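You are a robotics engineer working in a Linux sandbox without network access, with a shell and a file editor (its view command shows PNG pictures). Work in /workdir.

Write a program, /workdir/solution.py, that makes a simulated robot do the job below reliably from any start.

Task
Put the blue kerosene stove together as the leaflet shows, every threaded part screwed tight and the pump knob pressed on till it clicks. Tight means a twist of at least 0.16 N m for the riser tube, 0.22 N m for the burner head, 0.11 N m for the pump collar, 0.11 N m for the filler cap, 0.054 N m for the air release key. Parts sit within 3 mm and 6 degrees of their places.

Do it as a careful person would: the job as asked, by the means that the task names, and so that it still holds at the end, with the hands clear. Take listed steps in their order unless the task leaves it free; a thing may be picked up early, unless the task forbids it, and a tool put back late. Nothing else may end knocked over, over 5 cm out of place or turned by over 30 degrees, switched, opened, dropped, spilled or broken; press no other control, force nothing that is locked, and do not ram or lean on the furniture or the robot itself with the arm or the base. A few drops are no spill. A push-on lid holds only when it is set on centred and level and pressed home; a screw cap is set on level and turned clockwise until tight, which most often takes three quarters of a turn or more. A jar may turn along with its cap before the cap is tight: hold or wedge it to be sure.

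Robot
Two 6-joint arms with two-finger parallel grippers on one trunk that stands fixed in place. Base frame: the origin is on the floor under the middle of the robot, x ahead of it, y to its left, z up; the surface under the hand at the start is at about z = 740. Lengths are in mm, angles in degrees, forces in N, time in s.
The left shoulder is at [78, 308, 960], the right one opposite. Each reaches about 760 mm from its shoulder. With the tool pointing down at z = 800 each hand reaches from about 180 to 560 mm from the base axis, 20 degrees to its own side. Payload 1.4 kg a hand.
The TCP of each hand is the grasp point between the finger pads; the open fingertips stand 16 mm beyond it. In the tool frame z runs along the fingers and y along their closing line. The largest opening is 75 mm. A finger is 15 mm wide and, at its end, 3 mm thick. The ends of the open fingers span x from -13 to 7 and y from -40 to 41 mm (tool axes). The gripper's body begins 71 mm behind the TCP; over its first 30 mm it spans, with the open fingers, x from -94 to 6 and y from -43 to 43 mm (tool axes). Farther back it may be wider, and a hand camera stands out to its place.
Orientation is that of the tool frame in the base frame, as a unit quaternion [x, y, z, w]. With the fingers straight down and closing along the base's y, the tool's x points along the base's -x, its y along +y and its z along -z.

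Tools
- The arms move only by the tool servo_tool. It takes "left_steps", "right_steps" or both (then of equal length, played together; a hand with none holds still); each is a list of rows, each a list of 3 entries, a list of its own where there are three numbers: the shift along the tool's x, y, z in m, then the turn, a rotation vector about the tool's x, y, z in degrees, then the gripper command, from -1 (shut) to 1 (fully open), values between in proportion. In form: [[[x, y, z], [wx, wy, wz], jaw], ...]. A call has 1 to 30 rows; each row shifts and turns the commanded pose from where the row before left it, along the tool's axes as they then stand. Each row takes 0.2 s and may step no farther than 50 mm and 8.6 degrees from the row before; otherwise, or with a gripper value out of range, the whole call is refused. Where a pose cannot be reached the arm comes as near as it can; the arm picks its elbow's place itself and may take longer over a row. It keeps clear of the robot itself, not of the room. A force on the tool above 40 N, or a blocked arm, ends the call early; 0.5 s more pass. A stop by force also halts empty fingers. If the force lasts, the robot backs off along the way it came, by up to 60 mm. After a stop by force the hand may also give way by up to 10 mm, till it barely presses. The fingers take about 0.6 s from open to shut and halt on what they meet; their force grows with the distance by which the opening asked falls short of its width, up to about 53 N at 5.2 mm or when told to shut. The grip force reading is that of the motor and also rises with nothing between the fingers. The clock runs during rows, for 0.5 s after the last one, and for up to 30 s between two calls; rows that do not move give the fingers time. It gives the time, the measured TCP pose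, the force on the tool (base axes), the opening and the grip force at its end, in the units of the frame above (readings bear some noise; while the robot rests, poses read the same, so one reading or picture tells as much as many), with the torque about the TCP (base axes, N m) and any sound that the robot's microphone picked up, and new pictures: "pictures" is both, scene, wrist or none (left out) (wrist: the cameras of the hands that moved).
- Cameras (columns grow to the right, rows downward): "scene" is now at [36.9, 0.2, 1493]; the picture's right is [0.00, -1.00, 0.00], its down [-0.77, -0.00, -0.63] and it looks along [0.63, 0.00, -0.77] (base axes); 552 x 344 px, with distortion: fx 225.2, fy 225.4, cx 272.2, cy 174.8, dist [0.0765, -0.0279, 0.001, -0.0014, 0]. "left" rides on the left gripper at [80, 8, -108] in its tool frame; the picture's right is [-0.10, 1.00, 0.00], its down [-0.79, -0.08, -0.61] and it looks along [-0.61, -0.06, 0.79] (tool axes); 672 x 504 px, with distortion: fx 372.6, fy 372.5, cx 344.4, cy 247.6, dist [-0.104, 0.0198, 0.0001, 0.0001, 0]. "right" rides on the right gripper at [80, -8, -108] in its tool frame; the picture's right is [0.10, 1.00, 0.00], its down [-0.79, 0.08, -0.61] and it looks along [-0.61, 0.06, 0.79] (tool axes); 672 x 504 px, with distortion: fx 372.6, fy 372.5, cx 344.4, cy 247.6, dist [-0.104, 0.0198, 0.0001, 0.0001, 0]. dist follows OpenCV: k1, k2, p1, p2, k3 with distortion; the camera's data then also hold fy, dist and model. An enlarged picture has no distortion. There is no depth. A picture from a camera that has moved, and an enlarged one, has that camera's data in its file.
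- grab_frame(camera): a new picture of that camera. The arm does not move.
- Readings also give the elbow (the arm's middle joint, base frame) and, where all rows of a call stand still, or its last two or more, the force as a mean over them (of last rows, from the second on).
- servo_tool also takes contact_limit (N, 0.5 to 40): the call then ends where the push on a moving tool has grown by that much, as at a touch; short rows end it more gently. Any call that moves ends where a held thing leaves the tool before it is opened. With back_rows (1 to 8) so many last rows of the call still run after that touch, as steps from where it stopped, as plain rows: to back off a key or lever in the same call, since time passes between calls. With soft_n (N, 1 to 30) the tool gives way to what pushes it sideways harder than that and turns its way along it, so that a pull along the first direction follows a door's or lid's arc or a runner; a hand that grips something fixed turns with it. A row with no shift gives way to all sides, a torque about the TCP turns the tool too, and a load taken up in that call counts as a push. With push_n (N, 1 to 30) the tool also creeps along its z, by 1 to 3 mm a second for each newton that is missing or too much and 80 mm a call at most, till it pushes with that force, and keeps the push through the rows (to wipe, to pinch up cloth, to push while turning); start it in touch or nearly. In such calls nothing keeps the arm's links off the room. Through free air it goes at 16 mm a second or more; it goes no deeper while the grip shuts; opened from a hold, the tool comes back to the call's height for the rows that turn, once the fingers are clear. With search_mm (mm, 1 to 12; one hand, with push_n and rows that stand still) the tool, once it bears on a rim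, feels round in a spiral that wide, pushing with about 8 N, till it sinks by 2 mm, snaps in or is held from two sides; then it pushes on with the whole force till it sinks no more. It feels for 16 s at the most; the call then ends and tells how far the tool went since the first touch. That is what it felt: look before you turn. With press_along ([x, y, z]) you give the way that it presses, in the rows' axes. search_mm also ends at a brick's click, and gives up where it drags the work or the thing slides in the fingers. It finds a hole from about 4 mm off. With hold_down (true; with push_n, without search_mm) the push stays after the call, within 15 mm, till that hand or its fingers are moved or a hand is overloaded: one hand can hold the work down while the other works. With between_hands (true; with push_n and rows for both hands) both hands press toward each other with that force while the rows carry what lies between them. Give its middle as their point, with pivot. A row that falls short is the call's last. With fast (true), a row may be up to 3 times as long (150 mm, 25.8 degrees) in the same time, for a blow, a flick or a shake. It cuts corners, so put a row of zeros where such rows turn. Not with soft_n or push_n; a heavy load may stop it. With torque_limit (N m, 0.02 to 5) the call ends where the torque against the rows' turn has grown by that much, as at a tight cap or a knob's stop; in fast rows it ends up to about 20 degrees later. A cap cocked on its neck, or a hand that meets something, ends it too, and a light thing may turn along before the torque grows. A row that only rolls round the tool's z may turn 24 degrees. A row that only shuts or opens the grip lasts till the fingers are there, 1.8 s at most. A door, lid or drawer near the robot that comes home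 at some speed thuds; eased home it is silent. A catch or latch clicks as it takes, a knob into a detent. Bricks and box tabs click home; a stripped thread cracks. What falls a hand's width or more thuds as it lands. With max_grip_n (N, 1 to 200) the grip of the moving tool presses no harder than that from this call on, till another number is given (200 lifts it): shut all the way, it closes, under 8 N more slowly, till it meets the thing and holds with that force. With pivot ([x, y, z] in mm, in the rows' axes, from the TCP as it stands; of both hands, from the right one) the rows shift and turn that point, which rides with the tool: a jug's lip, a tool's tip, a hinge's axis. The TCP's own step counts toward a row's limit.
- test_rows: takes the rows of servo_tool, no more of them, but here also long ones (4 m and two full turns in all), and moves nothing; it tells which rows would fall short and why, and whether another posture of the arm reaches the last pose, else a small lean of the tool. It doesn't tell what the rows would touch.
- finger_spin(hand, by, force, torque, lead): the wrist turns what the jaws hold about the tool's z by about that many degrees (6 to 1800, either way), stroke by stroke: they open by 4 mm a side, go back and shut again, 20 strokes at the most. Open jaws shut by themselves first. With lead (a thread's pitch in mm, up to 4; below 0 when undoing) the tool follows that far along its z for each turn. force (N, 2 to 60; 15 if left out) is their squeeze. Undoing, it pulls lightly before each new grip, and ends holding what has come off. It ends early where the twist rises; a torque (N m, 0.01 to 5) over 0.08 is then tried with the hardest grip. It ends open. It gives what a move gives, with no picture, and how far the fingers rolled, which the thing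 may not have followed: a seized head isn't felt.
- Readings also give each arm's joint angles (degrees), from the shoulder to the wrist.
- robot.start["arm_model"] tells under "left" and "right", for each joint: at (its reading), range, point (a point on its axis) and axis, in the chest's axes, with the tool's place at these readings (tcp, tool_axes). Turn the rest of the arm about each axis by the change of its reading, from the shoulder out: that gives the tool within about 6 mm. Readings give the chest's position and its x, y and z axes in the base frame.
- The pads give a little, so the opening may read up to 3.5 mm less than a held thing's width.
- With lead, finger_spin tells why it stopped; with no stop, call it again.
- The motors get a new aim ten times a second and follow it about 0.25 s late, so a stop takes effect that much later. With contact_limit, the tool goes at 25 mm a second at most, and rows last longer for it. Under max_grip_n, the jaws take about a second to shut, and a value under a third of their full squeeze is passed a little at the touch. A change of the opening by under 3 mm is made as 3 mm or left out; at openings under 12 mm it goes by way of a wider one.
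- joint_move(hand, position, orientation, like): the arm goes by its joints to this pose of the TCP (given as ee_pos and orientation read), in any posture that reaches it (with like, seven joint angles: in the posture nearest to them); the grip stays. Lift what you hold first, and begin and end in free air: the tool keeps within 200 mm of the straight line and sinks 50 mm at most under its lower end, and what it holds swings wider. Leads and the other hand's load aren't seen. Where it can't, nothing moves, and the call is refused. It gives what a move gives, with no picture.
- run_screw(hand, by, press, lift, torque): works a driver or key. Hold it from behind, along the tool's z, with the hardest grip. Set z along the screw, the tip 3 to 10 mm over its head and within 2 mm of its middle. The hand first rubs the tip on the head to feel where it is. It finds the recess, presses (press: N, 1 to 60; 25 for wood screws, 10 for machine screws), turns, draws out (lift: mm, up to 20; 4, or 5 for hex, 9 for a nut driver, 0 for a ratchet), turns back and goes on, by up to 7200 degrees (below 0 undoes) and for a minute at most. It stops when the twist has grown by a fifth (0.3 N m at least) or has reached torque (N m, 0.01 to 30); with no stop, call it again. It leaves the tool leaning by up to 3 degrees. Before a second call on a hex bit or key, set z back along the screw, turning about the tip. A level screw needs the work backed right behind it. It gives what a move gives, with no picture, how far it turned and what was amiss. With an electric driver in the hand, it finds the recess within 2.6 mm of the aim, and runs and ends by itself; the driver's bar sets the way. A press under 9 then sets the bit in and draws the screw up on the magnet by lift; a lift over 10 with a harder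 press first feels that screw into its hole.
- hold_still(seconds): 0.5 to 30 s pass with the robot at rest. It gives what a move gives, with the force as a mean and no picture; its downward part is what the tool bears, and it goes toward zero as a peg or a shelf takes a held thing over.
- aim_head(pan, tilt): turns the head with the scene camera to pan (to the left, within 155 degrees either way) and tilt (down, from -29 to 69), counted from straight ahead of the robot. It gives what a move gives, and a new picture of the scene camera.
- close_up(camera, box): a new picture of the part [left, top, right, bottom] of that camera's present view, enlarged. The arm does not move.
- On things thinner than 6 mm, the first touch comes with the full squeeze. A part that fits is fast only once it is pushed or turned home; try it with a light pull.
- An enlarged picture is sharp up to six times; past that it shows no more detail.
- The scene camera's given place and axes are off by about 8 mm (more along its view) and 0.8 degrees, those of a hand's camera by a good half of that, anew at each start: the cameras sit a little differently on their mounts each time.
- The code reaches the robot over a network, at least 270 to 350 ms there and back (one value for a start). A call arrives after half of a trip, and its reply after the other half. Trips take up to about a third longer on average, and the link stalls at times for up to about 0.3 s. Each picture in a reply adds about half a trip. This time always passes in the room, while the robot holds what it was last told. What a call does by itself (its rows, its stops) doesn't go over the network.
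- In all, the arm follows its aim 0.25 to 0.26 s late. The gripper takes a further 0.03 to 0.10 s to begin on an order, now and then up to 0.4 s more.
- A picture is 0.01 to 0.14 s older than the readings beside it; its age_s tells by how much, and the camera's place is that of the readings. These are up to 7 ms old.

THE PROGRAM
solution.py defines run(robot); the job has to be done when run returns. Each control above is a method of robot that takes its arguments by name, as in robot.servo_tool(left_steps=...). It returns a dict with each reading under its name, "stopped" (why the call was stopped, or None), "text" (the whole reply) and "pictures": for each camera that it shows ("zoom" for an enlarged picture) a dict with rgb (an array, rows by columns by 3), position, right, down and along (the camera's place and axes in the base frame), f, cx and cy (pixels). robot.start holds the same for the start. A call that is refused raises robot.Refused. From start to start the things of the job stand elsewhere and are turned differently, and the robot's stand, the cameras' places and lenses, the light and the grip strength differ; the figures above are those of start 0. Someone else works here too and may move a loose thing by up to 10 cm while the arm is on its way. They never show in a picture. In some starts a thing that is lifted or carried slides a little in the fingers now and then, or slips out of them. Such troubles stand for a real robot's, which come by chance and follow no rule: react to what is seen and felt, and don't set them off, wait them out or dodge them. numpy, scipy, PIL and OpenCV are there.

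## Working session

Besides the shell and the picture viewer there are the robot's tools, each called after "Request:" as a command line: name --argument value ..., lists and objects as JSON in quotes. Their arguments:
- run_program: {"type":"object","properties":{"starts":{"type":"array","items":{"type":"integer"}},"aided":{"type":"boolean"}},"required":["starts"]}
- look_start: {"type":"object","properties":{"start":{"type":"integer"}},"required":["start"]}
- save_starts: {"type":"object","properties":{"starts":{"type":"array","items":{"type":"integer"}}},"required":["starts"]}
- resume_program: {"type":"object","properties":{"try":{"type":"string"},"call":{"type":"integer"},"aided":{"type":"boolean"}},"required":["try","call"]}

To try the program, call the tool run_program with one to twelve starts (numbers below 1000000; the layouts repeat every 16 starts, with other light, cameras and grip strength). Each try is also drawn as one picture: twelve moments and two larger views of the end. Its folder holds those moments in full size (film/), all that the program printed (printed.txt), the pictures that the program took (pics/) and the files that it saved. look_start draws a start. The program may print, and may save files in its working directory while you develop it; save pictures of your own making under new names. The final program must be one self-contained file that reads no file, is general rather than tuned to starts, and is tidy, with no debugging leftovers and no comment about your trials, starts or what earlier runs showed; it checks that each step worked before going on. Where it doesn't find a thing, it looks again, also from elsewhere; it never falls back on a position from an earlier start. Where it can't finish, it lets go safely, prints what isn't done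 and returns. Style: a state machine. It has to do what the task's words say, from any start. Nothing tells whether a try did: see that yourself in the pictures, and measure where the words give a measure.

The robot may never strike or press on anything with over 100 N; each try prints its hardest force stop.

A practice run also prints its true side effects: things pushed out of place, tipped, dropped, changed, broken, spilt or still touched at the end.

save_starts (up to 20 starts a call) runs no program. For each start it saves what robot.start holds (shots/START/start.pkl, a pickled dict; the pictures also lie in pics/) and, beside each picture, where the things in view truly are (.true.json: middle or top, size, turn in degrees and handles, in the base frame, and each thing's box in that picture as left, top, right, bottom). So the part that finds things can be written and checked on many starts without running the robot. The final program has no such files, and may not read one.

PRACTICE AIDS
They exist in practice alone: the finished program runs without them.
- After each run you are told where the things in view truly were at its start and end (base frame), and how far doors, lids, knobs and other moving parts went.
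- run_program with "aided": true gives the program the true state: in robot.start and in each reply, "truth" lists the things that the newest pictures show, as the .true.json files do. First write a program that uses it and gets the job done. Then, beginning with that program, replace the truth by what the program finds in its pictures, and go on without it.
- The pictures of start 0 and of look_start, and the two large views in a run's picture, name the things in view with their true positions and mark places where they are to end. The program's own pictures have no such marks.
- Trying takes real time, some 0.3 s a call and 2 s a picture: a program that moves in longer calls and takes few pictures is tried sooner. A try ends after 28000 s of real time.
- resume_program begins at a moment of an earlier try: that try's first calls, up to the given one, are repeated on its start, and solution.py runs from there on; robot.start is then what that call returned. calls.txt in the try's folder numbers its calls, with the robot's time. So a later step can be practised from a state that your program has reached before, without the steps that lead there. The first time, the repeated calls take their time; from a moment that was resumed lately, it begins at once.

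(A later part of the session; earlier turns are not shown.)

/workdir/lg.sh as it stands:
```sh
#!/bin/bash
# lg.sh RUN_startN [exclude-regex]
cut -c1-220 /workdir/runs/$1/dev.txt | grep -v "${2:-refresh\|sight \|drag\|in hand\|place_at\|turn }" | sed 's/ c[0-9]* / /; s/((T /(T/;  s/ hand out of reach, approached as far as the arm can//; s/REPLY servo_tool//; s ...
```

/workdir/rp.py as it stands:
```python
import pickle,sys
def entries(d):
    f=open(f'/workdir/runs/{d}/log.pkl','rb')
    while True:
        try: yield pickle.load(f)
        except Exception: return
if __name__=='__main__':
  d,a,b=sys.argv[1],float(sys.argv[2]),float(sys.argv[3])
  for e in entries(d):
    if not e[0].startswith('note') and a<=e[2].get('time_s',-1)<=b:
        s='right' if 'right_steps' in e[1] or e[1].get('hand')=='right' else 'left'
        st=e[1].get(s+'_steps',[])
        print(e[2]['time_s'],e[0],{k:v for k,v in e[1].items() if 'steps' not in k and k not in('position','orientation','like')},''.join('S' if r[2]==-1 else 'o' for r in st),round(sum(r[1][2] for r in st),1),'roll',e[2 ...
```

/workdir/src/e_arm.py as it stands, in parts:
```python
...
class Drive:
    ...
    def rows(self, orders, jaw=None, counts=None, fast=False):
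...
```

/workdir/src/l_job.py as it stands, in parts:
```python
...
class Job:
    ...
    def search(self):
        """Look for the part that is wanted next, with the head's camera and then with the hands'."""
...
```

```bash
cd /workdir; for n in 324 330 329 325 331 333 327 328 321 322 323; do echo == $n; ./lg.sh 021_start$n | grep "stroke\|twist\|=====\|SETBACK\|left the" | awk '/stroke/{k++; b[k]=$0; next} {if(k>2)print b[k-2]; if(k>1)print b[k-1]; if(k)print b[k]; k=0; print}' | grep -v "===== \(leg\|pot\|pump pl\|pri\|inn\|out\)" | sed 's/lag \[[^]]*\]//; s/ p[0-9]* / /' | cut -c1-125; done | head -150
```

```text
== 324
199s  {'stopped': 'stopped in row 6 (left hand): the held thing left the tool; the commanded pose is now the measured one', '
200s SETBACK Trouble('the fingers stand at 0 mm instead of 33')
205s ===== riser tube
369s  stroke 975 h 3.2 tw 0.45 free 1  [-1.3 .37 4.3] .69 24.8 (T [.31 1.2] 32 89 151 0)
376s  stroke 1155 h 2.7 tw 0.40 free 1  [-1.7 .16 3.6] .70 24.8 (T [-.69 1.2] 31 88 -29 0)
384s  stroke 1335 h 2.2 tw 0.44 free 1  [-1.5 -.13 2.0] .76 24.8 (T [-.69 1.2] 30 87 151 0)
389s  twist 0.20 at -98 [.23 -2.1 2.0] .39 24.5 (T [-.69 1.2] 30 87 143 0)
390s  twist 0.33 at -93.2 [.01 -2.1 2.0] .22 24.5 (T [-.69 1.2] 30 87 138 0)
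392s  twist 0.25 at -87.9 [-.12 -2.5 2.0] .43 24.5 (T [-.69 1.2] 30 87 132 0)
393s  twist 0.28 at -82.8 [-.01 -2.7 1.9] .55 24.5 (T [-.69 1.2] 30 87 127 0)
394s  twist 0.26 at -77.7 [-.12 -1.5 1.8] .35 24.5 (T [-.69 1.2] 30 87 122 0)
395s  twist 0.31 at -72.7 [.40 -3.4 2.0] .45 24.5 (T [-.69 1.2] 30 87 117 0)
399s  stroke 1483 h 1.9 tw 0.76 free 0  [-4.7 2.1 1.2] 1.2 26.6 (T [-.70 0] 30 87 45 0)
404s  twist 1.01 at -102.4 [.42 -2.1 2.1] .57 27.3 (T [-.69 1.2] 30 87 44 0)
460s ===== burner head
543s  stroke 930 h 3.4 tw 0.42 free 1  [1.8 -.25 17.9] 1.7 48.3 (T [-.69 1.2] 80 126 -148 0)
551s  stroke 1140 h 2.8 tw 0.40 free 1  [1.6 .35 17.2] 1.5 48.3 (T [-.69 1.2] 79 125 1 0)
559s  stroke 1350 h 2.2 tw 0.42 free 1  [1.7 .51 16.3] 1.4 48.3 (T [-.69 1.2] 78 124 152 0)
565s  twist 0.17 at -112.5 [-.67 .56 16.1] 1.4 48.6 (T [-.69 1.2] 78 124 148 0)
567s  twist 0.22 at -107.1 [-.78 .37 16.0] 1.2 48.6 (T [-.69 1.2] 78 124 142 0)
570s  {'stopped': 'stopped in row 12 (right hand): the held thing left the tool; the commanded pose is now the measured one',
572s SETBACK Trouble('the fingers have lost the burner head')
598s  stroke 116 h -0 tw 0.53 free 0  [4.5 .46 1.5] .97 49.7 (T [-.70 0] 78 124 47 0)
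614s  twist 0.93 at -91 [.51 .62 4.6] .16 49.3 (T [-.70 0] 78 124 46 0)
763s ===== filler cap
775s ===== filler cap
830s ===== filler cap
== 330
184s  {'stopped': 'stopped in row 5 (right hand): the held thing left the tool; the commanded pose is now the measured one', 
185s SETBACK Trouble('the fingers stand at 0 mm instead of 41.4')
191s ===== riser tube
268s  stroke 975 h 3.8 tw 0.33 free 1  [-2.1 .12 3.4] .48 25 (T [.18 -.44] 32 89 92 0)
275s  stroke 1155 h 3.3 tw 0.37 free 1  [-1.4 .57 3.7] .45 25 (T [.18 -.44] 31 88 -88 0)
282s  stroke 1335 h 2.8 tw 0.38 free 1  [-1.1 .57 3.5] .43 25 (T [-.81 -.38] 30 87 92 0)
288s  twist 0.14 at -98 [-.64 -2.1 3.5] .09 24.6 (T [-.81 -.38] 30 87 84 0)
289s  twist 0.15 at -92.5 [-.84 -2.1 3.6] .40 24.6 (T [-.81 -.38] 30 87 78 0)
290s  twist 0.23 at -87.6 [-1.6 -1.7 3.5] .30 24.6 (T [-.81 -.38] 30 87 73 0)
292s  twist 0.21 at -82.4 [-1.2 -2.1 3.3] .36 24.6 (T [-.81 -.38] 30 87 68 0)
293s  twist 0.14 at -76.9 [-1.7 -1.9 3.3] .40 24.6 (T [-.81 -.38] 30 87 62 0)
294s  twist 0.17 at -71.6 [-1.4 -2.3 3.3] .30 24.6 (T [-.81 -.38] 30 87 57 0)
297s  stroke 1482 h 2.5 tw 0.75 free 0  [-3.4 .82 2.4] .40 26.7 (T [-.81 -.38] 30 87 -15 0)
302s  twist 0.87 at -101.4 [-.42 -2.1 2.3] .86 27.5 (T [-.81 -.38] 30 87 -15 0)
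442s ===== burner head
514s  stroke 930 h 3.5 tw 0.32 free 1  [.73 .64 6.0] .41 49.6 (T [.19 .75] 80 126 -170 0)
522s  stroke 1140 h 2.9 tw 0.39 free 1  [.91 .47 5.2] .25 49.8 (T [.19 .75] 79 125 -18 0)
529s  stroke 1350 h 2.4 tw 0.34 free 1  [.48 .14 3.9] .25 49.8 (T [.19 .75] 78 124 133 0)
536s  twist 0.07 at -113 [.12 -1.6 3.7] .64 49.3 (T [.19 .75] 78 124 129 0)
537s  twist 0.10 at -107 [.02 -1.7 3.6] .69 49.3 (T [.19 .75] 78 124 123 0)
541s  {'stopped': 'stopped in row 11 (right hand): the held thing left the tool; the commanded pose is now the measured one',
542s SETBACK Trouble('the fingers have lost the burner head')
== 329
269s ===== filler cap
341s  stroke 930 h 0.3 tw 0.32 free 1  [-.38 -.49 1.1] .43 32.2 (T [165.3 -29.4] 107 131 24 0)
349s  stroke 1140 h -0.3 tw 0.44 free 1  [-.24 -.88 .05] .53 31.7 (T [165.3 -29.4] 106 130 -131 0)
357s  stroke 1350 h -0.9 tw 0.32 free 1  [-4.8 5 -1.3] .40 31.4 (T [165.3 -31.4] 106 130 -131 0)
363s  twist 0.62 at -115.6 [-2.9 -.40 -1.1] .70 31.7 (T [165.3 -30.4] 106 130 -131 0)
364s  twist 0.70 at -113.5 [-2.4 .09 -1.1] 1 31.8 (T [165.3 -30.4] 106 130 -131 0)
366s  twist 0.71 at -111.5 [-2.8 -1 -1.1] 1 32 (T [165.3 -30.4] 106 130 -131 0)
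367s  twist 0.66 at -109.2 [-2.7 -1 -1.1] .89 32 (T [165.3 -30.4] 106 130 -131 0)
368s  twist 0.49 at -105.9 [-2.1 -1 -1.2] .89 32 (T [165.3 -30.4] 106 130 -131 0)
369s  twist 0.45 at -102.4 [-2.2 -1.1 -1.2] .62 31.8 (T [165.3 -30.4] 106 130 -131 0)
372s  {'stopped': 'stopped in row 8 (right hand): the held thing left the tool; the commanded pose is now the measured one', 
373s SETBACK Trouble('the fingers have lost the filler cap')
393s  stroke 96 h -0 tw 0.43 free 1  [-.20 .69 -.20] .62 31.5 (T [165.3 -30.4] 106 130 -131 0)
402s  {'stopped': 'stopped in row 27 (right hand): the held thing left the tool; the commanded pose is now the measured one',
403s SETBACK Trouble('the fingers have lost the filler cap')
465s ===== pump collar
631s SETBACK Trouble('the pump collar does not go in')
667s  {'stopped': 'stopped in row 7 (right hand): the held thing left the tool; the commanded pose is now the measured one', 
668s SETBACK Trouble('the fingers stand at 0 mm instead of 32')
675s ===== pump collar
807s SETBACK Trouble('the pump collar is nowhere in sight')
== 325
234s SETBACK Trouble('the fingers stand at 13.4 mm instead of 4.2')
286s ===== filler cap
354s  stroke 930 h 0 tw 0.37 free 1  [-.26 .23 1.3] .18 31.5 (T [164.8 -31.1] 107 131 101 0)
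362s  stroke 1140 h -0.6 tw 0.38 free 1  [-1.1 -.95 -.51] .47 32.5 (T [164.8 -31.1] 106 130 -59 0)
370s  stroke 1350 h -1.1 tw 0.59 free 0  [-1.7 -1.1 -2.3] .33 32.6 (T [165.3 -31.4] 106 130 -58 0)
376s  twist 0.45 at -113.6 [1.1 -2.8 -.40] .44 31.4 (T [165.3 -31.4] 106 130 -58 0)
377s  twist 0.48 at -109.8 [1.1 -2.5 -.34] .71 31.2 (T [165.3 -31.4] 106 130 -58 0)
381s  {'stopped': 'stopped in row 9 (right hand): the held thing left the tool; the commanded pose is now the measured one', 
382s SETBACK Trouble('the fingers have lost the filler cap')
452s ===== pump collar
550s  stroke 720 h 1.5 tw 0.29 free 1  [-1.5 .81 2.4] .40 31.2 (T [165.4 28.6] 112 127 40 0)
558s  stroke 930 h 0.9 tw 0.34 free 1  [-.97 .92 1.1] .31 31.3 (T [165.4 28.6] 112 127 -168 0)
566s  stroke 1140 h 0.4 tw 0.61 free 0  [-1.2 .49 .67] .30 31.1 (T [165.4 28.6] 111 126 37 0)
571s  twist 0.69 at -115.4 [.14 -1.8 1.8] .68 30.9 (T [165.4 28.6] 111 126 37 0)
573s  twist 0.73 at -113.2 [.58 -1.4 1.8] .64 31 (T [165.4 28.6] 111 126 37 0)
574s  twist 0.64 at -110.6 [.53 -1.4 1.7] .58 31 (T [165.4 28.6] 111 126 37 0)
575s  twist 0.52 at -107.2 [.27 -1.4 1.7] .54 30.8 (T [165.4 28.6] 111 126 37 0)
577s  twist 0.42 at -103.4 [-.01 -1.1 1.8] .38 30.6 (T [165.4 28.6] 111 126 37 0)
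578s  twist 0.42 at -99.6 [-.27 -.72 1.7] .48 30.3 (T [165.4 28.6] 111 126 37 0)
581s  {'stopped': 'stopped in row 8 (right hand): the held thing left the tool; the commanded pose is now the measured one', 
582s SETBACK Trouble('the fingers have lost the pump collar')
619s  {'stopped': 'stopped in row 7 (right hand): the held thing left the tool; the commanded pose is now the measured one', 
620s SETBACK Trouble('the fingers have lost the pump collar')
== 331
281s ===== pump collar
422s SETBACK Trouble('the pump collar does not go in')
552s SETBACK Trouble('the pump collar does not go in')
566s ===== pump collar
668s  stroke 720 h 1.8 tw 0.43 free 1  [-1.8 .23 2.6] .11 31.3 (T [164.4 28.7] 112 127 -8 0)
676s  stroke 930 h 1.2 tw 0.44 free 1  [-1.3 -1.2 .66] .24 30.6 (T [164.4 28.7] 112 127 151 0)
685s  stroke 1140 h 0.7 tw 0.57 free 0  [-1.2 -.62 .50] .29 31.3 (T [164.4 28.7] 111 126 -17 0)
691s  twist 0.53 at -114.1 [.97 -2.8 1.3] .32 30.9 (T [164.4 28.7] 111 126 -17 0)
692s  twist 0.44 at -109.9 [1.1 -2.3 1.4] .08 30.9 (T [164.4 28.7] 111 126 -17 0)
694s  twist 0.36 at -105.4 [.34 -1.9 1.4] .40 30.3 (T [164.4 28.7] 111 126 -17 0)
698s  stroke 1335 h 0.1 tw 0.73 free 0  [-1.8 -.68 -1.3] .43 31.3 (T [164.4 28.7] 111 126 -18 0)
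704s  twist 0.61 at -114.8 [.92 -2.6 .14] .07 30.9 (T [164.4 28.7] 111 126 -18 0)
706s  twist 0.49 at -110.9 [.58 -2.8 .34] .42 30.9 (T [164.4 28.7] 111 126 -18 0)
708s  twist 0.36 at -106.3 [.34 -1.6 .10] .21 30.6 (T [164.4 28.7] 111 126 -18 0)
711s  stroke 1532 h -0.3 tw 0.77 free 0  [-1.4 -1.9 -1.9] .60 31.3 (T [164.4 28.7] 111 126 -18 0)
718s  twist 0.54 at -114.5 [.76 -2.2 .67] .50 30.9 (T [164.4 28.7] 111 126 -18 0)
719s  twist 0.47 at -110.6 [.59 -1.7 .67] .25 30.9 (T [164.4 28.7] 111 126 -18 0)
721s  twist 0.32 at -106.1 [-.11 -.99 .66] .13 30.3 (T [164.4 28.7] 111 126 -18 0)
725s  stroke 1728 h -0.3 tw 0.65 free 0  [-1.7 -1.7 -1.8] .25 31.3 (T [165.4 28.6] 111 126 -18 0)
731s  twist 0.50 at -113.8 [.73 -2.4 .30] .13 30.9 (T [165.4 28.6] 111 126 -18 0)
733s  twist 0.49 at -110 [.44 -2.2 .53] .51 30.9 (T [165.4 28.6] 111 126 -18 0)
734s  twist 0.40 at -105.6 [.02 -1.3 .20] .38 30.3 (T [165.4 28.6] 111 126 -18 0)
737s  {'stopped': 'stopped in row 8 (right hand): the held thing left the tool; the commanded pose is now the measured one', 
739s SETBACK Trouble('the fingers have lost the pump collar')
== 333
507s ===== pump collar
671s  stroke 930 h 0.7 tw 0.30 free 1  [-.68 -1.7 1.1] .44 30.8 (T [164.9 29.0] 112 127 137 0)
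680s  stroke 1140 h 0.1 tw 0.28 free 1  [-7.7 8.9 .91] 1.9 30.2 (T [164.9 29.0] 111 126 -13 0)
688s  stroke 1350 h -0.5 tw 0.46 free 1  [-4.3 3.3 -1.3] .73 30.8 (T [164.4 30.7] 111 126 -12 0)
695s  twist 0.80 at -116.8 [-4.1 .37 .07] 1.2 30.6 (T [164.4 30.7] 111 126 -12 0)
702s ===== pump knob
702s SETBACK Trouble('the pump knob is out of reach')
708s ===== pump knob
708s SETBACK Trouble('the pump knob is out of reach')
711s ===== pump knob
711s SETBACK Trouble('the pump knob is out of reach')
== 327
288s ===== filler cap
353s  stroke 720 h 0.6 tw 0.35 free 1  [-.61 -.99 .08] .60 32.4 (T [165.9 -30.1] 107 131 -99 0)
361s  stroke 930 h -0 tw 0.30 free 1  [-.67 -1.1 .07] .55 31.6 (T [165.9 -30.1] 107 131 51 0)
368s  stroke 1140 h -0.6 tw 0.65 free 0  [-2.3 .98 -.47] .33 32.4 (T [165.9 -30.1] 106 130 -106 0)
374s  twist 0.65 at -115.2 [1.2 -2.6 -.75] 1 30.8 (T [165.9 -30.1] 106 130 -107 0)
376s  twist 0.82 at -113.4 [.64 -2.7 -.72] 1.6 31.2 (T [165.9 -30.1] 106 130 -107 0)
400s ===== air release key
420s SETBACK Trouble('the fingers stand at 13.7 mm instead of 4.2')
426s ===== air release key
520s  stroke 976 h 0.5 tw 0.41 free 1  [1.3 -1.8 1.9] .85 4.3 (T [165.3 -29.9] 125 147 -118 0)
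527s  stroke 1038 h 0.4 tw 0.36 free 1  [-.43 -.43 .80] .10 4.3 (T [165.3 -29.9] 124 147 -179 0)
529s  stroke 1100 h 0.2 tw 0.53 free 0  [2.3 .42 2.1] .79 7.8 (T [165.3 -29.9] 124 146 135 0)
609s ===== pump collar
773s SETBACK Trouble('the pump collar does not go in')
== 328
```

```bash
cd /workdir; cat > th.py <<'EOF'
import re,sys,glob
for d in sorted(sum((glob.glob(f'/workdir/runs/{r}_start*') for r in sys.argv[1:]),[])):
    name=None; last=None; tot=0; rows=[]
    def flush():
        if rows: print(d[-12:],name[:12].ljust(12),'true',tot,'z0',rows[0][2],'cmd/true',[(c,t) for c,t,z in rows[-4:]])
    prev=None
    for l in open(d+'/dev.txt'):
        if '=====' in l:
            n=l.split('===== ')[1].strip()
            if n!=name: flush(); name=n; rows=[]; tot=0; last=None
        m=re.search(r'\(T \[[^]]*\] (\S+) (\S+) (\S+) (\S+)\)',l)
        if not m: continue
        yaw=float(m[3])
        if ' lower ' in l and not rows: last=yaw; z0=float(m[1])
        s=re.search(r'(stroke|turn) (\d+)',l)
        if (s or ' twist ' in l) and last is not None:
            dl=(last-yaw+20)%360-20; tot+=dl; last=yaw; rows.append((int(s[2]) if s else 't',round(tot),z0))
    flush()
EOF
python3 th.py 018 021 | cut -c1-150
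```

```text
018_start304 riser tube   true 1441.0 z0 35.0 cmd/true [(6, 1152), (7, 1332), (8, 1441), ('t', 1441)]
018_start304 burner head  true 1459.0 z0 83.0 cmd/true [(5, 1135), (6, 1345), (0, 1459), ('t', 1459)]
018_start306 filler cap   true 92.0 z0 109.0 cmd/true [('t', 90), ('t', 91), ('t', 92), ('t', 92)]
018_start307 pump collar  true 1080.0 z0 114.0 cmd/true [(11, 1080), ('t', 1080), (0, 1080), ('t', 1080)]
018_start308 riser tube   true 1442.0 z0 35.0 cmd/true [(5, 973), (6, 1148), (7, 1318), (0, 1442)]
018_start309 pump collar  true 1081.0 z0 114.0 cmd/true [(4, 924), ('t', 927), (0, 1081), ('t', 1081)]
018_start312 filler cap   true 1081.0 z0 109.0 cmd/true [(7, 1081), (8, 1081), ('t', 1081), ('t', 1081)]
018_start313 pump collar  true 89.0 z0 114.0 cmd/true [(0, 88), ('t', 89)]
018_start314 riser tube   true 1440.0 z0 35.0 cmd/true [(6, 1153), (7, 1333), (8, 1440), ('t', 1440)]
018_start317 pump collar  true 90.0 z0 114.0 cmd/true [('t', 89), ('t', 89), ('t', 90), ('t', 90)]
021_start320 riser tube   true 1440.0 z0 35.0 cmd/true [('t', 1361), ('t', 1366), (1484, 1440), ('t', 1440)]
021_start320 burner head  true 1468.0 z0 83.0 cmd/true [('t', 1341), ('t', 1347), (136, 1467), ('t', 1468)]
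021_start321 filler cap   true 1080.0 z0 109.0 cmd/true [(1140, 1080), ('t', 1080), ('t', 1080), ('t', 1080)]
021_start321 air release  true 1080.0 z0 127.0 cmd/true [(917, 916), (976, 974), (1038, 1035), (1100, 1080)]
021_start323 pump collar  true 1081.0 z0 114.0 cmd/true [(510, 507), (720, 716), (930, 925), (1140, 1081)]
021_start324 riser tube   true 1441.0 z0 35.0 cmd/true [('t', 1363), ('t', 1368), (1483, 1440), ('t', 1441)]
021_start324 burner head  true 1458.0 z0 83.0 cmd/true [('t', 1356), ('t', 1362), (116, 1457), ('t', 1458)]
021_start325 filler cap   true 1080.0 z0 109.0 cmd/true [(1140, 1081), (1350, 1080), ('t', 1080), ('t', 1080)]
021_start325 pump collar  true 1080.0 z0 114.0 cmd/true [('t', 1080), ('t', 1080), ('t', 1080), ('t', 1080)]
021_start327 filler cap   true 1081.0 z0 109.0 cmd/true [(930, 923), (1140, 1080), ('t', 1081), ('t', 1081)]
021_start327 air release  true 1080.0 z0 127.0 cmd/true [(917, 915), (976, 973), (1038, 1034), (1100, 1080)]
021_start328 filler cap   true 1091.0 z0 110.0 cmd/true [(1140, 1091), ('t', 1091), ('t', 1091), ('t', 1091)]
021_start329 filler cap   true 1080.0 z0 109.0 cmd/true [('t', 1080), ('t', 1080), ('t', 1080), (96, 1080)]
021_start330 riser tube   true 1440.0 z0 35.0 cmd/true [('t', 1363), ('t', 1368), (1482, 1440), ('t', 1440)]
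021_start330 burner head  true 1352.0 z0 83.0 cmd/true [(1140, 1133), (1350, 1342), ('t', 1346), ('t', 1352)]
021_start331 pump collar  true 1081.0 z0 114.0 cmd/true [(1728, 1081), ('t', 1081), ('t', 1081), ('t', 1081)]
021_start333 pump collar  true 1079.0 z0 114.0 cmd/true [(930, 930), (1140, 1080), (1350, 1079), ('t', 1079)]
```

```bash
cd /workdir; for n in 306 313 317; do echo == $n; ./lg.sh 018_start$n | awk '/===== (filler|pump collar)/{p=1} p' | grep -v "wrist\|shove\|STATE\|place_at" | grep -B3 -A9 -m1 "stroke" | cut -c1-150; done
```

```text
== 306
654s p53  landed [-2.1 -2.2 9.5] 4.6 31.9 (T [169.3 -35.0] 116 145 -97 6)
663s p53  lower 4 2.5 [-.28 .89 .52] .28 31.9 (T [164.7 -30.5] 109 133 -97 0)
663s p53  truly in True
666s p53  stroke 0 90 h 0.2 tw 0.28 idle 0.07 lag [0. 0. 0.] grip 9.1 [.64 -2.2 -.30] .98 32.4 (T [164.7 -30.5] 109 133 175 0)
668s p53  twist 0.06 roll 84.1 [.66 -2 -.27] 1 31.9 (T [164.7 -30.5] 109 133 173 0)
670s p53  twist 0.09 roll 85.2 [.77 -1.8 -.35] .99 31.9 (T [164.7 -30.5] 109 133 172 0)
671s p53  twist 0.13 roll 86 [1.2 -1.8 -.30] 1.1 31.9 (T [164.7 -30.5] 109 133 171 0)
672s p53  twist 0.24 roll 86.2 [1.4 -1.9 -.35] 1 31.9 (T [164.7 -30.5] 109 133 171 0)
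678s p55 SITS filler cap [.20 -.02 -.19 -.80 -.42 .53] .99 190 (T [164.7 -30.5] 109 133 170 0)
678s p55 ===== air release key
684s p56 before right air release key 0 39.7 [17.9 .45 0 0 0 -1.2]
695s p56 shut 13.2 [-1.1 -.60 -2.4]
695s p56 SETBACK Trouble('the fingers stand at 13.2 mm instead of 4.2')
== 313
421s p35  landed [-4.2 -2.7 7.4] 4.6 30.9 (T [166.7 24.3] 119 138 30 7)
430s p35  lower 4 2.5 [-.83 .55 .35] .62 31.1 (T [164.8 28.3] 114 129 31 0)
430s p35  truly in True
433s p35  stroke 0 90 h 0 tw 0.40 idle 0.13 lag [0. 0. 0.] grip 9.7 [-.57 -2.5 -.10] .74 31.5 (T [164.8 28.3] 114 129 -57 0)
435s p35  twist 0.21 roll 86.2 [-.28 -2.5 -.16] .74 30.9 (T [164.8 28.3] 114 129 -58 0)
440s p37 SITS pump collar [.16 -.19 1 .97 -1.8 -3.8] .98 193 (T [164.8 28.3] 114 129 -58 0)
440s p37 ===== pump knob
448s p38 before right pump knob 35 -4.3 [9 -5.7 0 0 0 0]
457s p38 shut 24.8 [-.37 -.14 -.61]
459s p38 tip 10 0 [-.87 -.50 0] [28.6 -9.2 135.9 7.8 2.7 2.0] [-90 90.0]
463s p40 measured [-1.6 -2.9 37.9] 11.3 24.8 (T [167.8 26.3] 183 210 25 11)
463s p40 try 0
474s p40  landed [-2.8 -2 9.8] 9.5 24.8 (T [166.8 25.3] 155 181 26 9)
== 317
491s p56  landed [-3.9 -2.1 8.6] 4.1 30.9 (T [168.3 25.8] 120 138 -10 4)
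500s p56  lower 4 2.5 [-.78 .33 1.3] .85 30.8 (T [164.7 29.2] 114 129 -10 0)
500s p56  truly in True
503s p56  stroke 0 90 h 1 tw 0.33 idle 0.08 lag [0. 0. 0.] grip 9.8 [-.41 -1.8 .42] .90 31.5 (T [164.7 29.2] 114 129 -97 0)
505s p56  twist 0.15 roll 84.5 [-.22 -1.6 .30] .94 30.8 (T [164.7 29.2] 114 129 -99 0)
506s p56  twist 0.16 roll 85.2 [-.03 -1.5 .34] .97 30.8 (T [164.7 29.2] 114 129 -99 0)
508s p56  twist 0.20 roll 85.6 [.18 -1.4 .37] .98 30.8 (T [164.7 29.2] 114 129 -100 0)
509s p56  twist 0.21 roll 86 [.22 -1.5 .41] .98 30.8 (T [164.7 29.2] 114 129 -100 0)
514s p58 SITS pump collar [.02 -.31 1.7 .97 -1.1 7.6] .98 183 (T [164.7 29.2] 114 129 -100 0)
514s p58 ===== pump knob
521s p59 before right pump knob 48 -5.8 [3.9 -5.5 0 0 0 0]
529s p59 shut 24.6 [-1.1 .11 -1.3]
532s p59 tip 10 0 [-.85 -.52 0] [30.4 -23.4 155.7 -11 3.1 1.8] [-75 75.0]
```

```bash
cd /workdir; ./lg.sh 021_start331 | awk '/===== pump collar/{p=1} p' | grep -v "wrist\|STATE\|place_at\|stroke\|twist" | head -64 | cut -c1-135
```

```text
281s p29 ===== pump collar
292s p30 before right pump collar 0 2.5 [2.3 9.4 0 0 0 0]
300s p30 shut 30.3 [-.72 2 -.02] (T [309.9 127.6] 0 15 -21 0)
302s p30 tip 6 0 [-.86 -.51 0] [28.9 23.8 97.8 51.6 1.2 10.9] (-120 90)
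305s p32 measured [-1 -.98 73.0] 7 30.3 (T [166.3 26.6] 182 202 -4 7)
305s p32 try 0
318s p32  landed [-2.8 -1.1 36.5] 6.2 30.3 (T [166.3 25.6] 146 166 -4 6)
320s p32   shove 1 1.2 -.09 .11 (T [166.3 26.6] 146 166 -4 6)
322s p32   shove 2 2.8 -.03 .14 (T [165.3 27.6] 146 166 -4 7)
323s p32   shove 3.1 13.4 -.05 -2.4 (T [160.6 36.8] 143 164 -3 9)
323s p32 try 1
329s p32  landed [-3.4 -.16 36.5] 5.9 30.3 (T [166.3 25.6] 146 166 -4 6)
331s p32   shove 1 .93 -.16 .07 (T [166.3 25.6] 146 166 -4 6)
333s p32   shove 2 9.4 -.40 .04 (T [162.5 33.7] 146 167 -4 8)
335s p32   shove 3.1 13.7 -.38 -3 (T [160.6 36.8] 142 164 -4 9)
335s p32 try 2
343s p32  landed [-2 -1.7 36.5] 6.2 30.3 (T [168.3 27.5] 146 166 -4 6)
344s p32   shove 1 .42 -.39 -.10 (T [168.3 27.5] 146 166 -4 7)
346s p32   shove 2 9.7 -.74 .25 (T [163.6 35.7] 146 167 -4 8)
348s p32   shove 3.1 10.1 -.71 .23 (T [163.6 35.7] 146 167 -4 9)
350s p32   shove 4.5 11.1 -.95 .48 (T [163.6 35.7] 146 167 -4 9)
354s p34 measured [-.47 -2.3 66.1] 6 30.3 (T [168.3 27.5] 175 195 -4 6)
354s p34 try 3
368s p34  landed [-1.8 -.76 33.5] 5.6 30.3 (T [165.3 27.6] 143 163 -4 5)
370s p34   shove 1 3.9 .29 -1.6 (T [163.4 29.7] 141 161 -4 6)
371s p34   shove 2 10.7 .21 -2.1 (T [160.6 35.8] 140 161 -4 8)
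371s p34 try 4
382s p34  landed [-3.3 -1.7 36.7] 5.9 30.3 (T [167.3 25.6] 146 166 -4 6)
383s p34   shove 1 2.3 -1.4 -.09 (T [167.3 27.6] 146 166 -4 6)
385s p34   shove 2 9.7 -1.6 0 (T [163.5 33.7] 146 167 -4 8)
387s p34   shove 3.1 14.1 -1.8 -3.1 (T [161.7 37.8] 142 164 -4 8)
387s p34 try 5
399s p34  landed [-4 -1.2 36.7] 6 30.3 (T [166.2 24.6] 146 166 -4 6)
401s p34   shove 1 1.5 -.31 -.25 (T [165.3 25.6] 146 166 -4 6)
403s p34   shove 2 10.2 -.79 -.09 (T [161.5 33.8] 146 167 -4 8)
405s p34   shove 3.1 15.1 -.94 -1.6 (T [159.7 37.8] 144 165 -4 9)
405s p34 try 6
417s p34  landed [-.90 -1.3 35.3] 5.8 30.3 (T [166.3 27.6] 145 165 -4 6)
419s p34   shove 1 6.9 -.35 -1.3 (T [163.5 33.7] 143 164 -4 7)
420s p34   shove 2 11.8 -.61 -1.3 (T [161.7 37.8] 143 164 -4 8)
422s p34 SETBACK Trouble('the pump collar does not go in')
424s p34 tip 6 0 [-.86 -.51 0] [28.9 24.8 96.9 52.4 1.1 11.0] (-120 90)
426s p36 measured [1.1 -6 67.6] 5.9 30.3 (T [171.4 29.4] 177 197 -4 6)
426s p36 try 0
440s p36  landed [-2.1 -.73 36.7] 6.2 30.3 (T [166.3 25.6] 146 166 -3 6)
442s p36   shove 1 1.2 -.17 .07 (T [165.3 26.6] 146 166 -3 6)
443s p36   shove 2 9.2 -.09 .17 (T [161.5 33.8] 146 167 -3 8)
445s p36   shove 3.1 14.2 -.19 -2.1 (T [159.7 37.8] 143 165 -3 9)
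445s p36 try 1
453s p36  landed [-2.9 .09 37.1] 5.9 30.3 (T [165.2 24.6] 147 166 -2 6)
455s p36   shove 1 .97 -.33 -.41 (T [165.3 25.6] 147 166 -2 6)
457s p36   shove 2 10.5 -.41 -.18 (T [160.5 33.8] 146 167 -2 8)
459s p36   shove 3.1 14.8 -.31 -.24 (T [158.7 37.9] 145 167 -2 9)
459s p36 try 2
464s p36  landed [-1.9 -2.6 36.8] 5.6 30.3 (T [168.3 25.5] 147 166 -3 5)
466s p36   shove 1 .75 .17 -.26 (T [167.3 26.6] 147 166 -2 6)
468s p36   shove 2 10.1 .71 -.08 (T [162.5 33.7] 146 167 -2 8)
470s p36   shove 3.1 14.7 .41 -2.1 (T [159.7 37.8] 143 165 -2 8)
474s p38 measured [.78 .13 67.8] 6.3 30.3 (T [165.4 28.6] 177 197 -2 6)
474s p38 try 3
484s p38  landed [-1.5 -.11 36.8] 5.9 30.3 (T [165.3 26.6] 147 166 -2 6)
485s p38   shove 1 3 -.01 -.35 (T [164.4 29.7] 146 166 -2 6)
487s p38   shove 2 8.5 -.39 -.40 (T [161.5 33.8] 146 167 -2 7)
490s p38   shove 3.1 12.7 -.46 -1.6 (T [159.7 37.8] 144 165 -2 8)
```

```bash
cd /workdir; cat > rod.py <<'EOF'
import sys,numpy as np
from rp import entries
d,a,b=sys.argv[1],float(sys.argv[2]),float(sys.argv[3]); prev=None; tank=None
for e in entries(d):
    if e[0].startswith('note') or not a<=e[2].get('time_s',-1)<=b: continue
    T={t['name']:t for t in e[2].get('truth',())}; tank=T.get('stove tank',tank)
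    if not tank: continue
    an=np.radians(tank['yaw']); R=np.array([[np.cos(an),np.sin(an)],[-np.sin(an),np.cos(an)]])
    out=[]
    for n in ('pump plunger','pump collar'):
        if n in T:
            t=T[n]; out.append((tuple(np.round(R@(np.array(t['centre'][:2])-tank['centre'][:2])+[68.3-164.3,-30.2],1).tolist()),t['foot_top_z'],t['tilt']))
    if out!=prev: print(e[2]['time_s'],*out)
    prev=out
EOF
python3 rod.py 021_start331 270 372; python3 - <<'EOF'
from rp import entries
for e in entries('021_start331'):
    if not e[0].startswith('note') and 318<=e[2].get('time_s',-1)<=319:
        print([t for t in e[2]['truth'] if 'plunger' in t['name']]); break
EOF
```

```text
270.6 ((0.1, -1.5), [829.0, 929.0], 1) ((140.6, 96.6), [740.0, 755.0], 0)
272.3 ((0.1, -1.5), [820.0, 920.0], 1) ((140.6, 96.6), [740.0, 755.0], 0)
273.9 ((0.1, -1.5), [807.0, 908.0], 1) ((140.6, 96.6), [740.0, 755.0], 0)
275.5 ((0.1, -1.5), [800.0, 900.0], 1) ((140.6, 96.6), [740.0, 755.0], 0)
277.2 ((0.1, -0.5), [800.0, 900.0], 0) ((140.6, 96.6), [740.0, 755.0], 0)
299.6 ((0.1, -0.5), [800.0, 900.0], 0) ((145.6, 97.4), [740.0, 755.0], 0)
301.9 ((0.1, -0.5), [800.0, 900.0], 0) ((146.5, 94.4), [779.0, 795.0], 1)
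305.3 ((0.1, -0.5), [800.0, 900.0], 0) ((2.0, -3.6), [922.0, 942.0], 7)
309.7 ((0.1, -0.5), [800.0, 900.0], 0) ((2.0, -2.6), [892.0, 913.0], 7)
311.9 ((0.1, -0.5), [800.0, 900.0], 0) ((2.1, -1.6), [892.0, 913.0], 7)
316.1 ((0.1, -0.5), [800.0, 900.0], 0) ((2.0, -2.6), [892.0, 913.0], 7)
317.7 ((0.1, -0.5), [800.0, 900.0], 0) ((2.0, -4.6), [886.0, 906.0], 6)
319.6 ((0.1, -0.5), [800.0, 900.0], 0) ((2.0, -3.6), [886.0, 906.0], 6)
321.5 ((-0.9, -0.5), [800.0, 900.0], 1) ((1.0, -2.6), [886.0, 906.0], 7)
323.3 ((-1.8, 1.5), [800.0, 901.0], 5) ((-3.7, 6.6), [883.0, 904.0], 9)
325.4 ((0.1, -1.5), [800.0, 900.0], 0) ((1.0, -2.6), [896.0, 917.0], 8)
329.1 ((0.1, -1.5), [800.0, 900.0], 0) ((2.0, -4.6), [886.0, 906.0], 6)
332.9 ((-1.8, 1.5), [800.0, 901.0], 5) ((-1.8, 3.5), [886.0, 907.0], 8)
334.7 ((-1.8, 2.5), [800.0, 901.0], 5) ((-3.7, 6.6), [882.0, 904.0], 9)
336.8 ((1.1, -1.6), [800.0, 900.0], 0) ((1.0, -2.6), [894.0, 914.0], 8)
338.9 ((1.1, -1.6), [800.0, 900.0], 0) ((3.1, -1.6), [893.0, 914.0], 8)
342.7 ((1.1, -1.6), [800.0, 900.0], 0) ((4.0, -2.7), [886.0, 906.0], 6)
344.5 ((0.1, -1.5), [800.0, 900.0], 0) ((4.0, -2.7), [886.0, 906.0], 7)
346.5 ((-1.8, 1.5), [800.0, 901.0], 5) ((-0.7, 5.5), [886.0, 907.0], 8)
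348.3 ((-1.8, 2.5), [800.0, 901.0], 5) ((-0.7, 5.5), [886.0, 907.0], 9)
351.8 ((1.1, -1.6), [800.0, 900.0], 0) ((0.2, 3.5), [893.0, 914.0], 8)
353.7 ((1.1, -1.6), [800.0, 900.0], 0) ((4.0, -2.7), [915.0, 935.0], 6)
357.7 ((1.1, -1.6), [800.0, 900.0], 0) ((3.1, -0.6), [896.0, 917.0], 7)
359.7 ((1.1, -1.6), [800.0, 900.0], 0) ((2.1, -0.6), [896.0, 917.0], 8)
361.8 ((1.1, -1.6), [800.0, 900.0], 0) ((0.1, -0.5), [896.0, 917.0], 8)
367.6 ((1.0, -2.6), [800.0, 900.0], 1) ((1.0, -2.6), [883.0, 903.0], 5)
369.5 ((0.1, -1.5), [800.0, 900.0], 1) ((-0.9, -0.5), [881.0, 901.0], 6)
371.4 ((-1.8, 1.5), [800.0, 901.0], 5) ((-3.7, 5.6), [880.0, 901.0], 8)
```

```bash
cd /workdir; for r in 021_start325 021_start333 021_start323 021_start327 021_start329 018_start307 018_start309 018_start313 018_start317; do echo == $r; ./lg.sh $r | awk '/===== pump collar/{p=1} /stroke/{p=0} p' | grep "landed\|VERDICT\|SETB\|truly" | sed 's/ p[0-9]* / /; s/VERDICT pump collar//' | cut -c1-95 | head -16; done
```

```text
== 021_start325
484s  landed [-3.5 -.68 36.9] 5.8 30.7 (T [166.3 26.6] 147 165 38 6)
502s  landed [-2 -.24 35.5] 5.8 30.7 (T [166.4 28.6] 145 164 38 6)
505s   True truly False
514s  landed [-3.2 -1.7 9.6] 5.1 30.7 (T [167.3 26.6] 120 138 38 5)
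524s   True truly True
== 021_start333
545s  landed [-2.8 -1.7 36.1] 5.8 30.4 (T [166.8 25.9] 146 166 -12 6)
570s  landed [-3.7 -.33 35.9] 6.2 30.4 (T [165.7 24.9] 146 166 -12 6)
588s  landed [-2.7 -2.1 36.2] 5.3 30.4 (T [167.8 25.8] 147 166 -12 6)
613s  landed [-2.3 -.66 35.8] 5.3 30.4 (T [165.8 25.9] 146 166 -12 6)
618s   True truly False
632s  landed [-2.9 -1.3 9.4] 5.9 30.4 (T [165.8 25.9] 119 139 -12 6)
636s   True truly True
== 021_start323
486s SETBACK Trouble('the pump collar is not where it was')
548s  landed [-3 -2 37.5] 5.9 30.4 (T [167.4 26.2] 146 166 85 6)
566s  landed [-4 -.56 37.4] 5.9 30.4 (T [166.3 25.2] 146 166 85 6)
589s  landed [-2.6 -1.6 37.7] 5.5 30.2 (T [168.4 27.1] 147 166 85 6)
614s  landed [-3 -1.5 33.0] 5.6 30.2 (T [166.3 25.2] 143 162 85 6)
630s  landed [-4.6 -3.1 36.2] 5.8 30.2 (T [167.2 24.2] 146 166 85 6)
650s  landed [-4.2 -1.5 36.4] 6.1 30.2 (T [166.2 24.2] 146 166 85 6)
663s  landed [-1.8 -1.6 36.3] 5.8 30.2 (T [167.4 26.2] 146 166 85 6)
670s SETBACK Trouble('the pump collar does not go in')
717s  landed [-3.2 -.27 36.7] 6.1 30.2 (T [166.3 25.2] 146 166 87 6)
737s  landed [-4.1 -.55 36.4] 5.5 30.2 (T [166.2 24.2] 147 166 87 5)
753s  landed [-3.7 -1.8 36.7] 5.9 30.2 (T [168.3 25.1] 147 166 87 6)
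778s  landed [-3.2 -1.4 31.9] 5.1 30.2 (T [167.3 25.2] 142 160 87 5)
782s   True truly False
798s  landed [-3.2 -.56 9.8] 5.9 30.2 (T [166.3 25.2] 119 139 87 6)
805s   True truly True
== 021_start327
651s  landed [-3.4 -2.1 34.6] 5.3 30.4 (T [168.8 26.9] 147 166 -20 5)
667s  landed [-4.5 -.47 34.6] 5.5 30.4 (T [167.1 25.4] 147 166 -19 6)
685s  landed [-3.7 -2.5 34.5] 5.2 30.4 (T [169.5 28.1] 147 166 -19 6)
710s  landed [-2.4 -.75 35.1] 5.5 30.4 (T [165.3 28.1] 147 166 -19 5)
728s  landed [-4.2 -1.9 35.4] 5.8 30.4 (T [167.8 26.7] 147 166 -19 6)
744s  landed [-4.8 -2 35.2] 5.7 30.4 (T [168 25.7] 147 166 -19 6)
764s  landed [-3 -1.7 35.3] 5.3 30.4 (T [166.6 27.4] 147 165 -19 5)
773s SETBACK Trouble('the pump collar does not go in')
789s  landed [-3.5 -1.6 35.2] 5.6 30.4 (T [166.8 26.4] 147 166 -18 5)
804s  landed [-4.6 -.44 35.1] 5.9 30.4 (T [166.1 25.2] 147 166 -18 6)
827s  landed [-2.8 -2.6 35.0] 5.8 30.4 (T [167.5 27.6] 147 166 -18 5)
852s  landed [-3.6 -1.3 35.0] 5.6 30.4 (T [166.8 26.4] 147 165 -18 5)
== 021_start329
500s  landed [-2.2 -1.3 36.5] 5.7 31.4 (T [168.3 25.5] 147 166 1 5)
510s   False truly False
520s  landed [-3.8 -1.2 36.1] 5.8 31.4 (T [168.2 24.5] 147 166 1 5)
538s  landed [-2.9 -1.9 36.4] 5.7 31.4 (T [169.3 26.5] 147 166 1 6)
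559s  landed [-1.6 -.88 36.2] 5.8 31.4 (T [167.3 25.6] 146 166 0 8)
571s  landed [-3.3 -3 36.2] 5.9 31.4 (T [169.2 23.5] 145 166 0 8)
602s  landed [-4 -1.2 41.9] 6.9 31.5 (T [167.2 23.6] 147 178 2 23)
617s  landed [-1.7 -1.3 35.3] 6.3 31.4 (T [166.3 27.6] 139 172 3 27)
628s   False truly False
631s SETBACK Trouble('the pump collar does not go in')
655s  landed [8.5 5.7 36.3] 10.5 31.4 (T [161.6 35.8] 148 166 1 3)
668s   False truly False
668s SETBACK Trouble('the fingers stand at 0 mm instead of 32')
807s SETBACK Trouble('the pump collar is nowhere in sight')
== 018_start307
362s  landed [-1.1 -1.1 34.4] .34 30.9 (T [165.9 31.3] 149 164 57 0)
370s  landed [-3.1 -.70 30.6] 1.3 30.9 (T [165.8 29.3] 144 160 56 1)
386s  landed [-3.8 -1.5 7.8] 5 30.9 (T [165.8 26.3] 120 139 56 6)
394s  truly in True
== 018_start309
291s  landed [-.42 -.08 34.6] 1 30.4 (T [165.3 30.0] 147 163 115 1)
299s  landed [-1.8 .75 33.0] .71 30.4 (T [164.3 29.0] 145 162 115 2)
313s  landed [-3.4 -.88 8.5] 4.6 30.4 (T [166.3 27.0] 120 139 116 6)
322s  truly in True
== 018_start313
346s  landed [-1.7 .47 34.7] .84 30.9 (T [165.8 27.3] 148 165 30 3)
354s  landed [-1.9 .54 34.7] .68 30.9 (T [164.8 27.3] 148 165 30 3)
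364s  landed [-1.8 -1.8 34.8] .98 30.9 (T [167.8 27.3] 148 165 30 3)
381s  landed [-.61 .17 33.8] .47 30.9 (T [164.8 27.3] 147 163 30 2)
389s  landed [-2.1 -.53 35.6] .63 30.9 (T [166.8 26.3] 148 165 30 2)
398s  landed [-2.4 -.37 35.4] .56 30.9 (T [165.8 25.3] 148 165 30 2)
406s  landed [-.72 .15 32.1] .96 30.9 (T [165.8 28.3] 145 161 30 2)
421s  landed [-4.2 -2.7 7.4] 4.6 30.9 (T [166.7 24.3] 119 138 30 7)
430s  truly in True
== 018_start317
474s  landed [-1.1 -.18 33.3] .36 30.9 (T [165.7 29.4] 147 163 -10 0)
491s  landed [-3.9 -2.1 8.6] 4.1 30.9 (T [168.3 25.8] 120 138 -10 4)
500s  truly in True
```

```bash
cd /workdir; for n in 325 327 328 321 329 322; do echo == $n; ./lg.sh 021_start$n "refresh\|drag\|in hand\|turn " | grep -A5 "before right air" | grep -v STATE | sed 's/ p[0-9]* / /' | cut -c1-135 | head -14; done
```

```text
== 325
224s before right air release key 20 82.9 [-17.3 -1.5 0 0 0 -6.6]
233s place_at ([-2.6 .16 -6.8] [3.5 -1.9 7.1] [-.37 .06 .56])
234s shut 13.4 [-.33 .61 .25] (T [545.2 176.3] 0 22 -24 0)
234s SETBACK Trouble('the fingers stand at 13.4 mm instead of 4.2')
== 327
411s before right air release key 0 74.8 [-8.1 -5.5 0 0 0 -2.2]
418s place_at ([-4.1 -2.5 -5.9] [1.6 .02 2.2])
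420s shut 13.7 [1.4 .37 2.2] (T [420.3 200.9] 0 22 0 1)
420s SETBACK Trouble('the fingers stand at 13.7 mm instead of 4.2')
--
428s before right air release key 0 76.1 [-.29 -.13 0 0 0 -.66]
435s place_at ([-2.8 1.1 -2.3] [-1.2 .26 -.61])
436s shut 3.9 [-1.3 .26 -.42] (T [420.5 204.1] 0 23 4 2)
438s tip 7 0 [-.80 -.59 0] [34.7 9.9 111.5 48.2 3.8 6.1] (-105 75)
444s sight tank 5 [1.4 1.1 -.69 -.15 .15 .19] .94 994
== 328
222s before right air release key 20 63.9 [1.00 -8.8 0 0 0 -3.9]
233s place_at ([3.5 -1.1 .86] [-3.6 -.21 -1.1] [5.2 .09 6.1] [2.1 .17 1.6] [-1.4 .22 -2.3])
234s shut 4 [-1.7 .07 -2.6] (T [356 244.1] 0 22 22 0)
245s put air release key [465.5 -405.3 740.0] (T[457.2 134.5] 0 22 68 0))
--
569s before right air release key 0 3.8 [2.7 .38 0 0 0 -.97]
576s place_at ([5.9 -2.3 .94] [.48 -1.1 1.7])
578s shut 13.1 [.36 -1.2 1.9] (T [455.4 139.6] 0 23 82 3)
578s SETBACK Trouble('the fingers stand at 13.1 mm instead of 4.2')
== 321
420s before right air release key 0 110.2 [-21.6 1.6 0 0 0 -1.6]
420s ===== air release key
427s sight air release key 6 [.11 -.54 .32 0 -.04 1.5] 1 39
427s before right air release key 0 -58.5 [2.5 3.5 0 0 0 1.5]
433s place_at ([-.83 -.14 -1.9])
434s shut 4.1 [-.27 -.35 -1.4] (T [432.3 173.0] 0 22 -39 0)
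436s tip 7 0 [-.82 -.57 0] [35.4 8.8 112 47.2 1.1 2.1] (-105 75)
441s sight tank 5 [.91 -.05 .71 -.15 0 -.12] .91 917
== 329
== 322
234s before right air release key 10 44.2 [6.5 -2.4 0 0 0 -2.1]
241s place_at ([-5.4 -1.3 -4.3] [1.7 -.06 4.2] [-.23 .18 .65])
243s shut 4 [-.56 .24 -2.3] (T [465.8 223.0] 1 23 32 1)
253s put air release key [483.7 -435.5 740.0] (T[480.4 177.5] 0 22 71 0))
```

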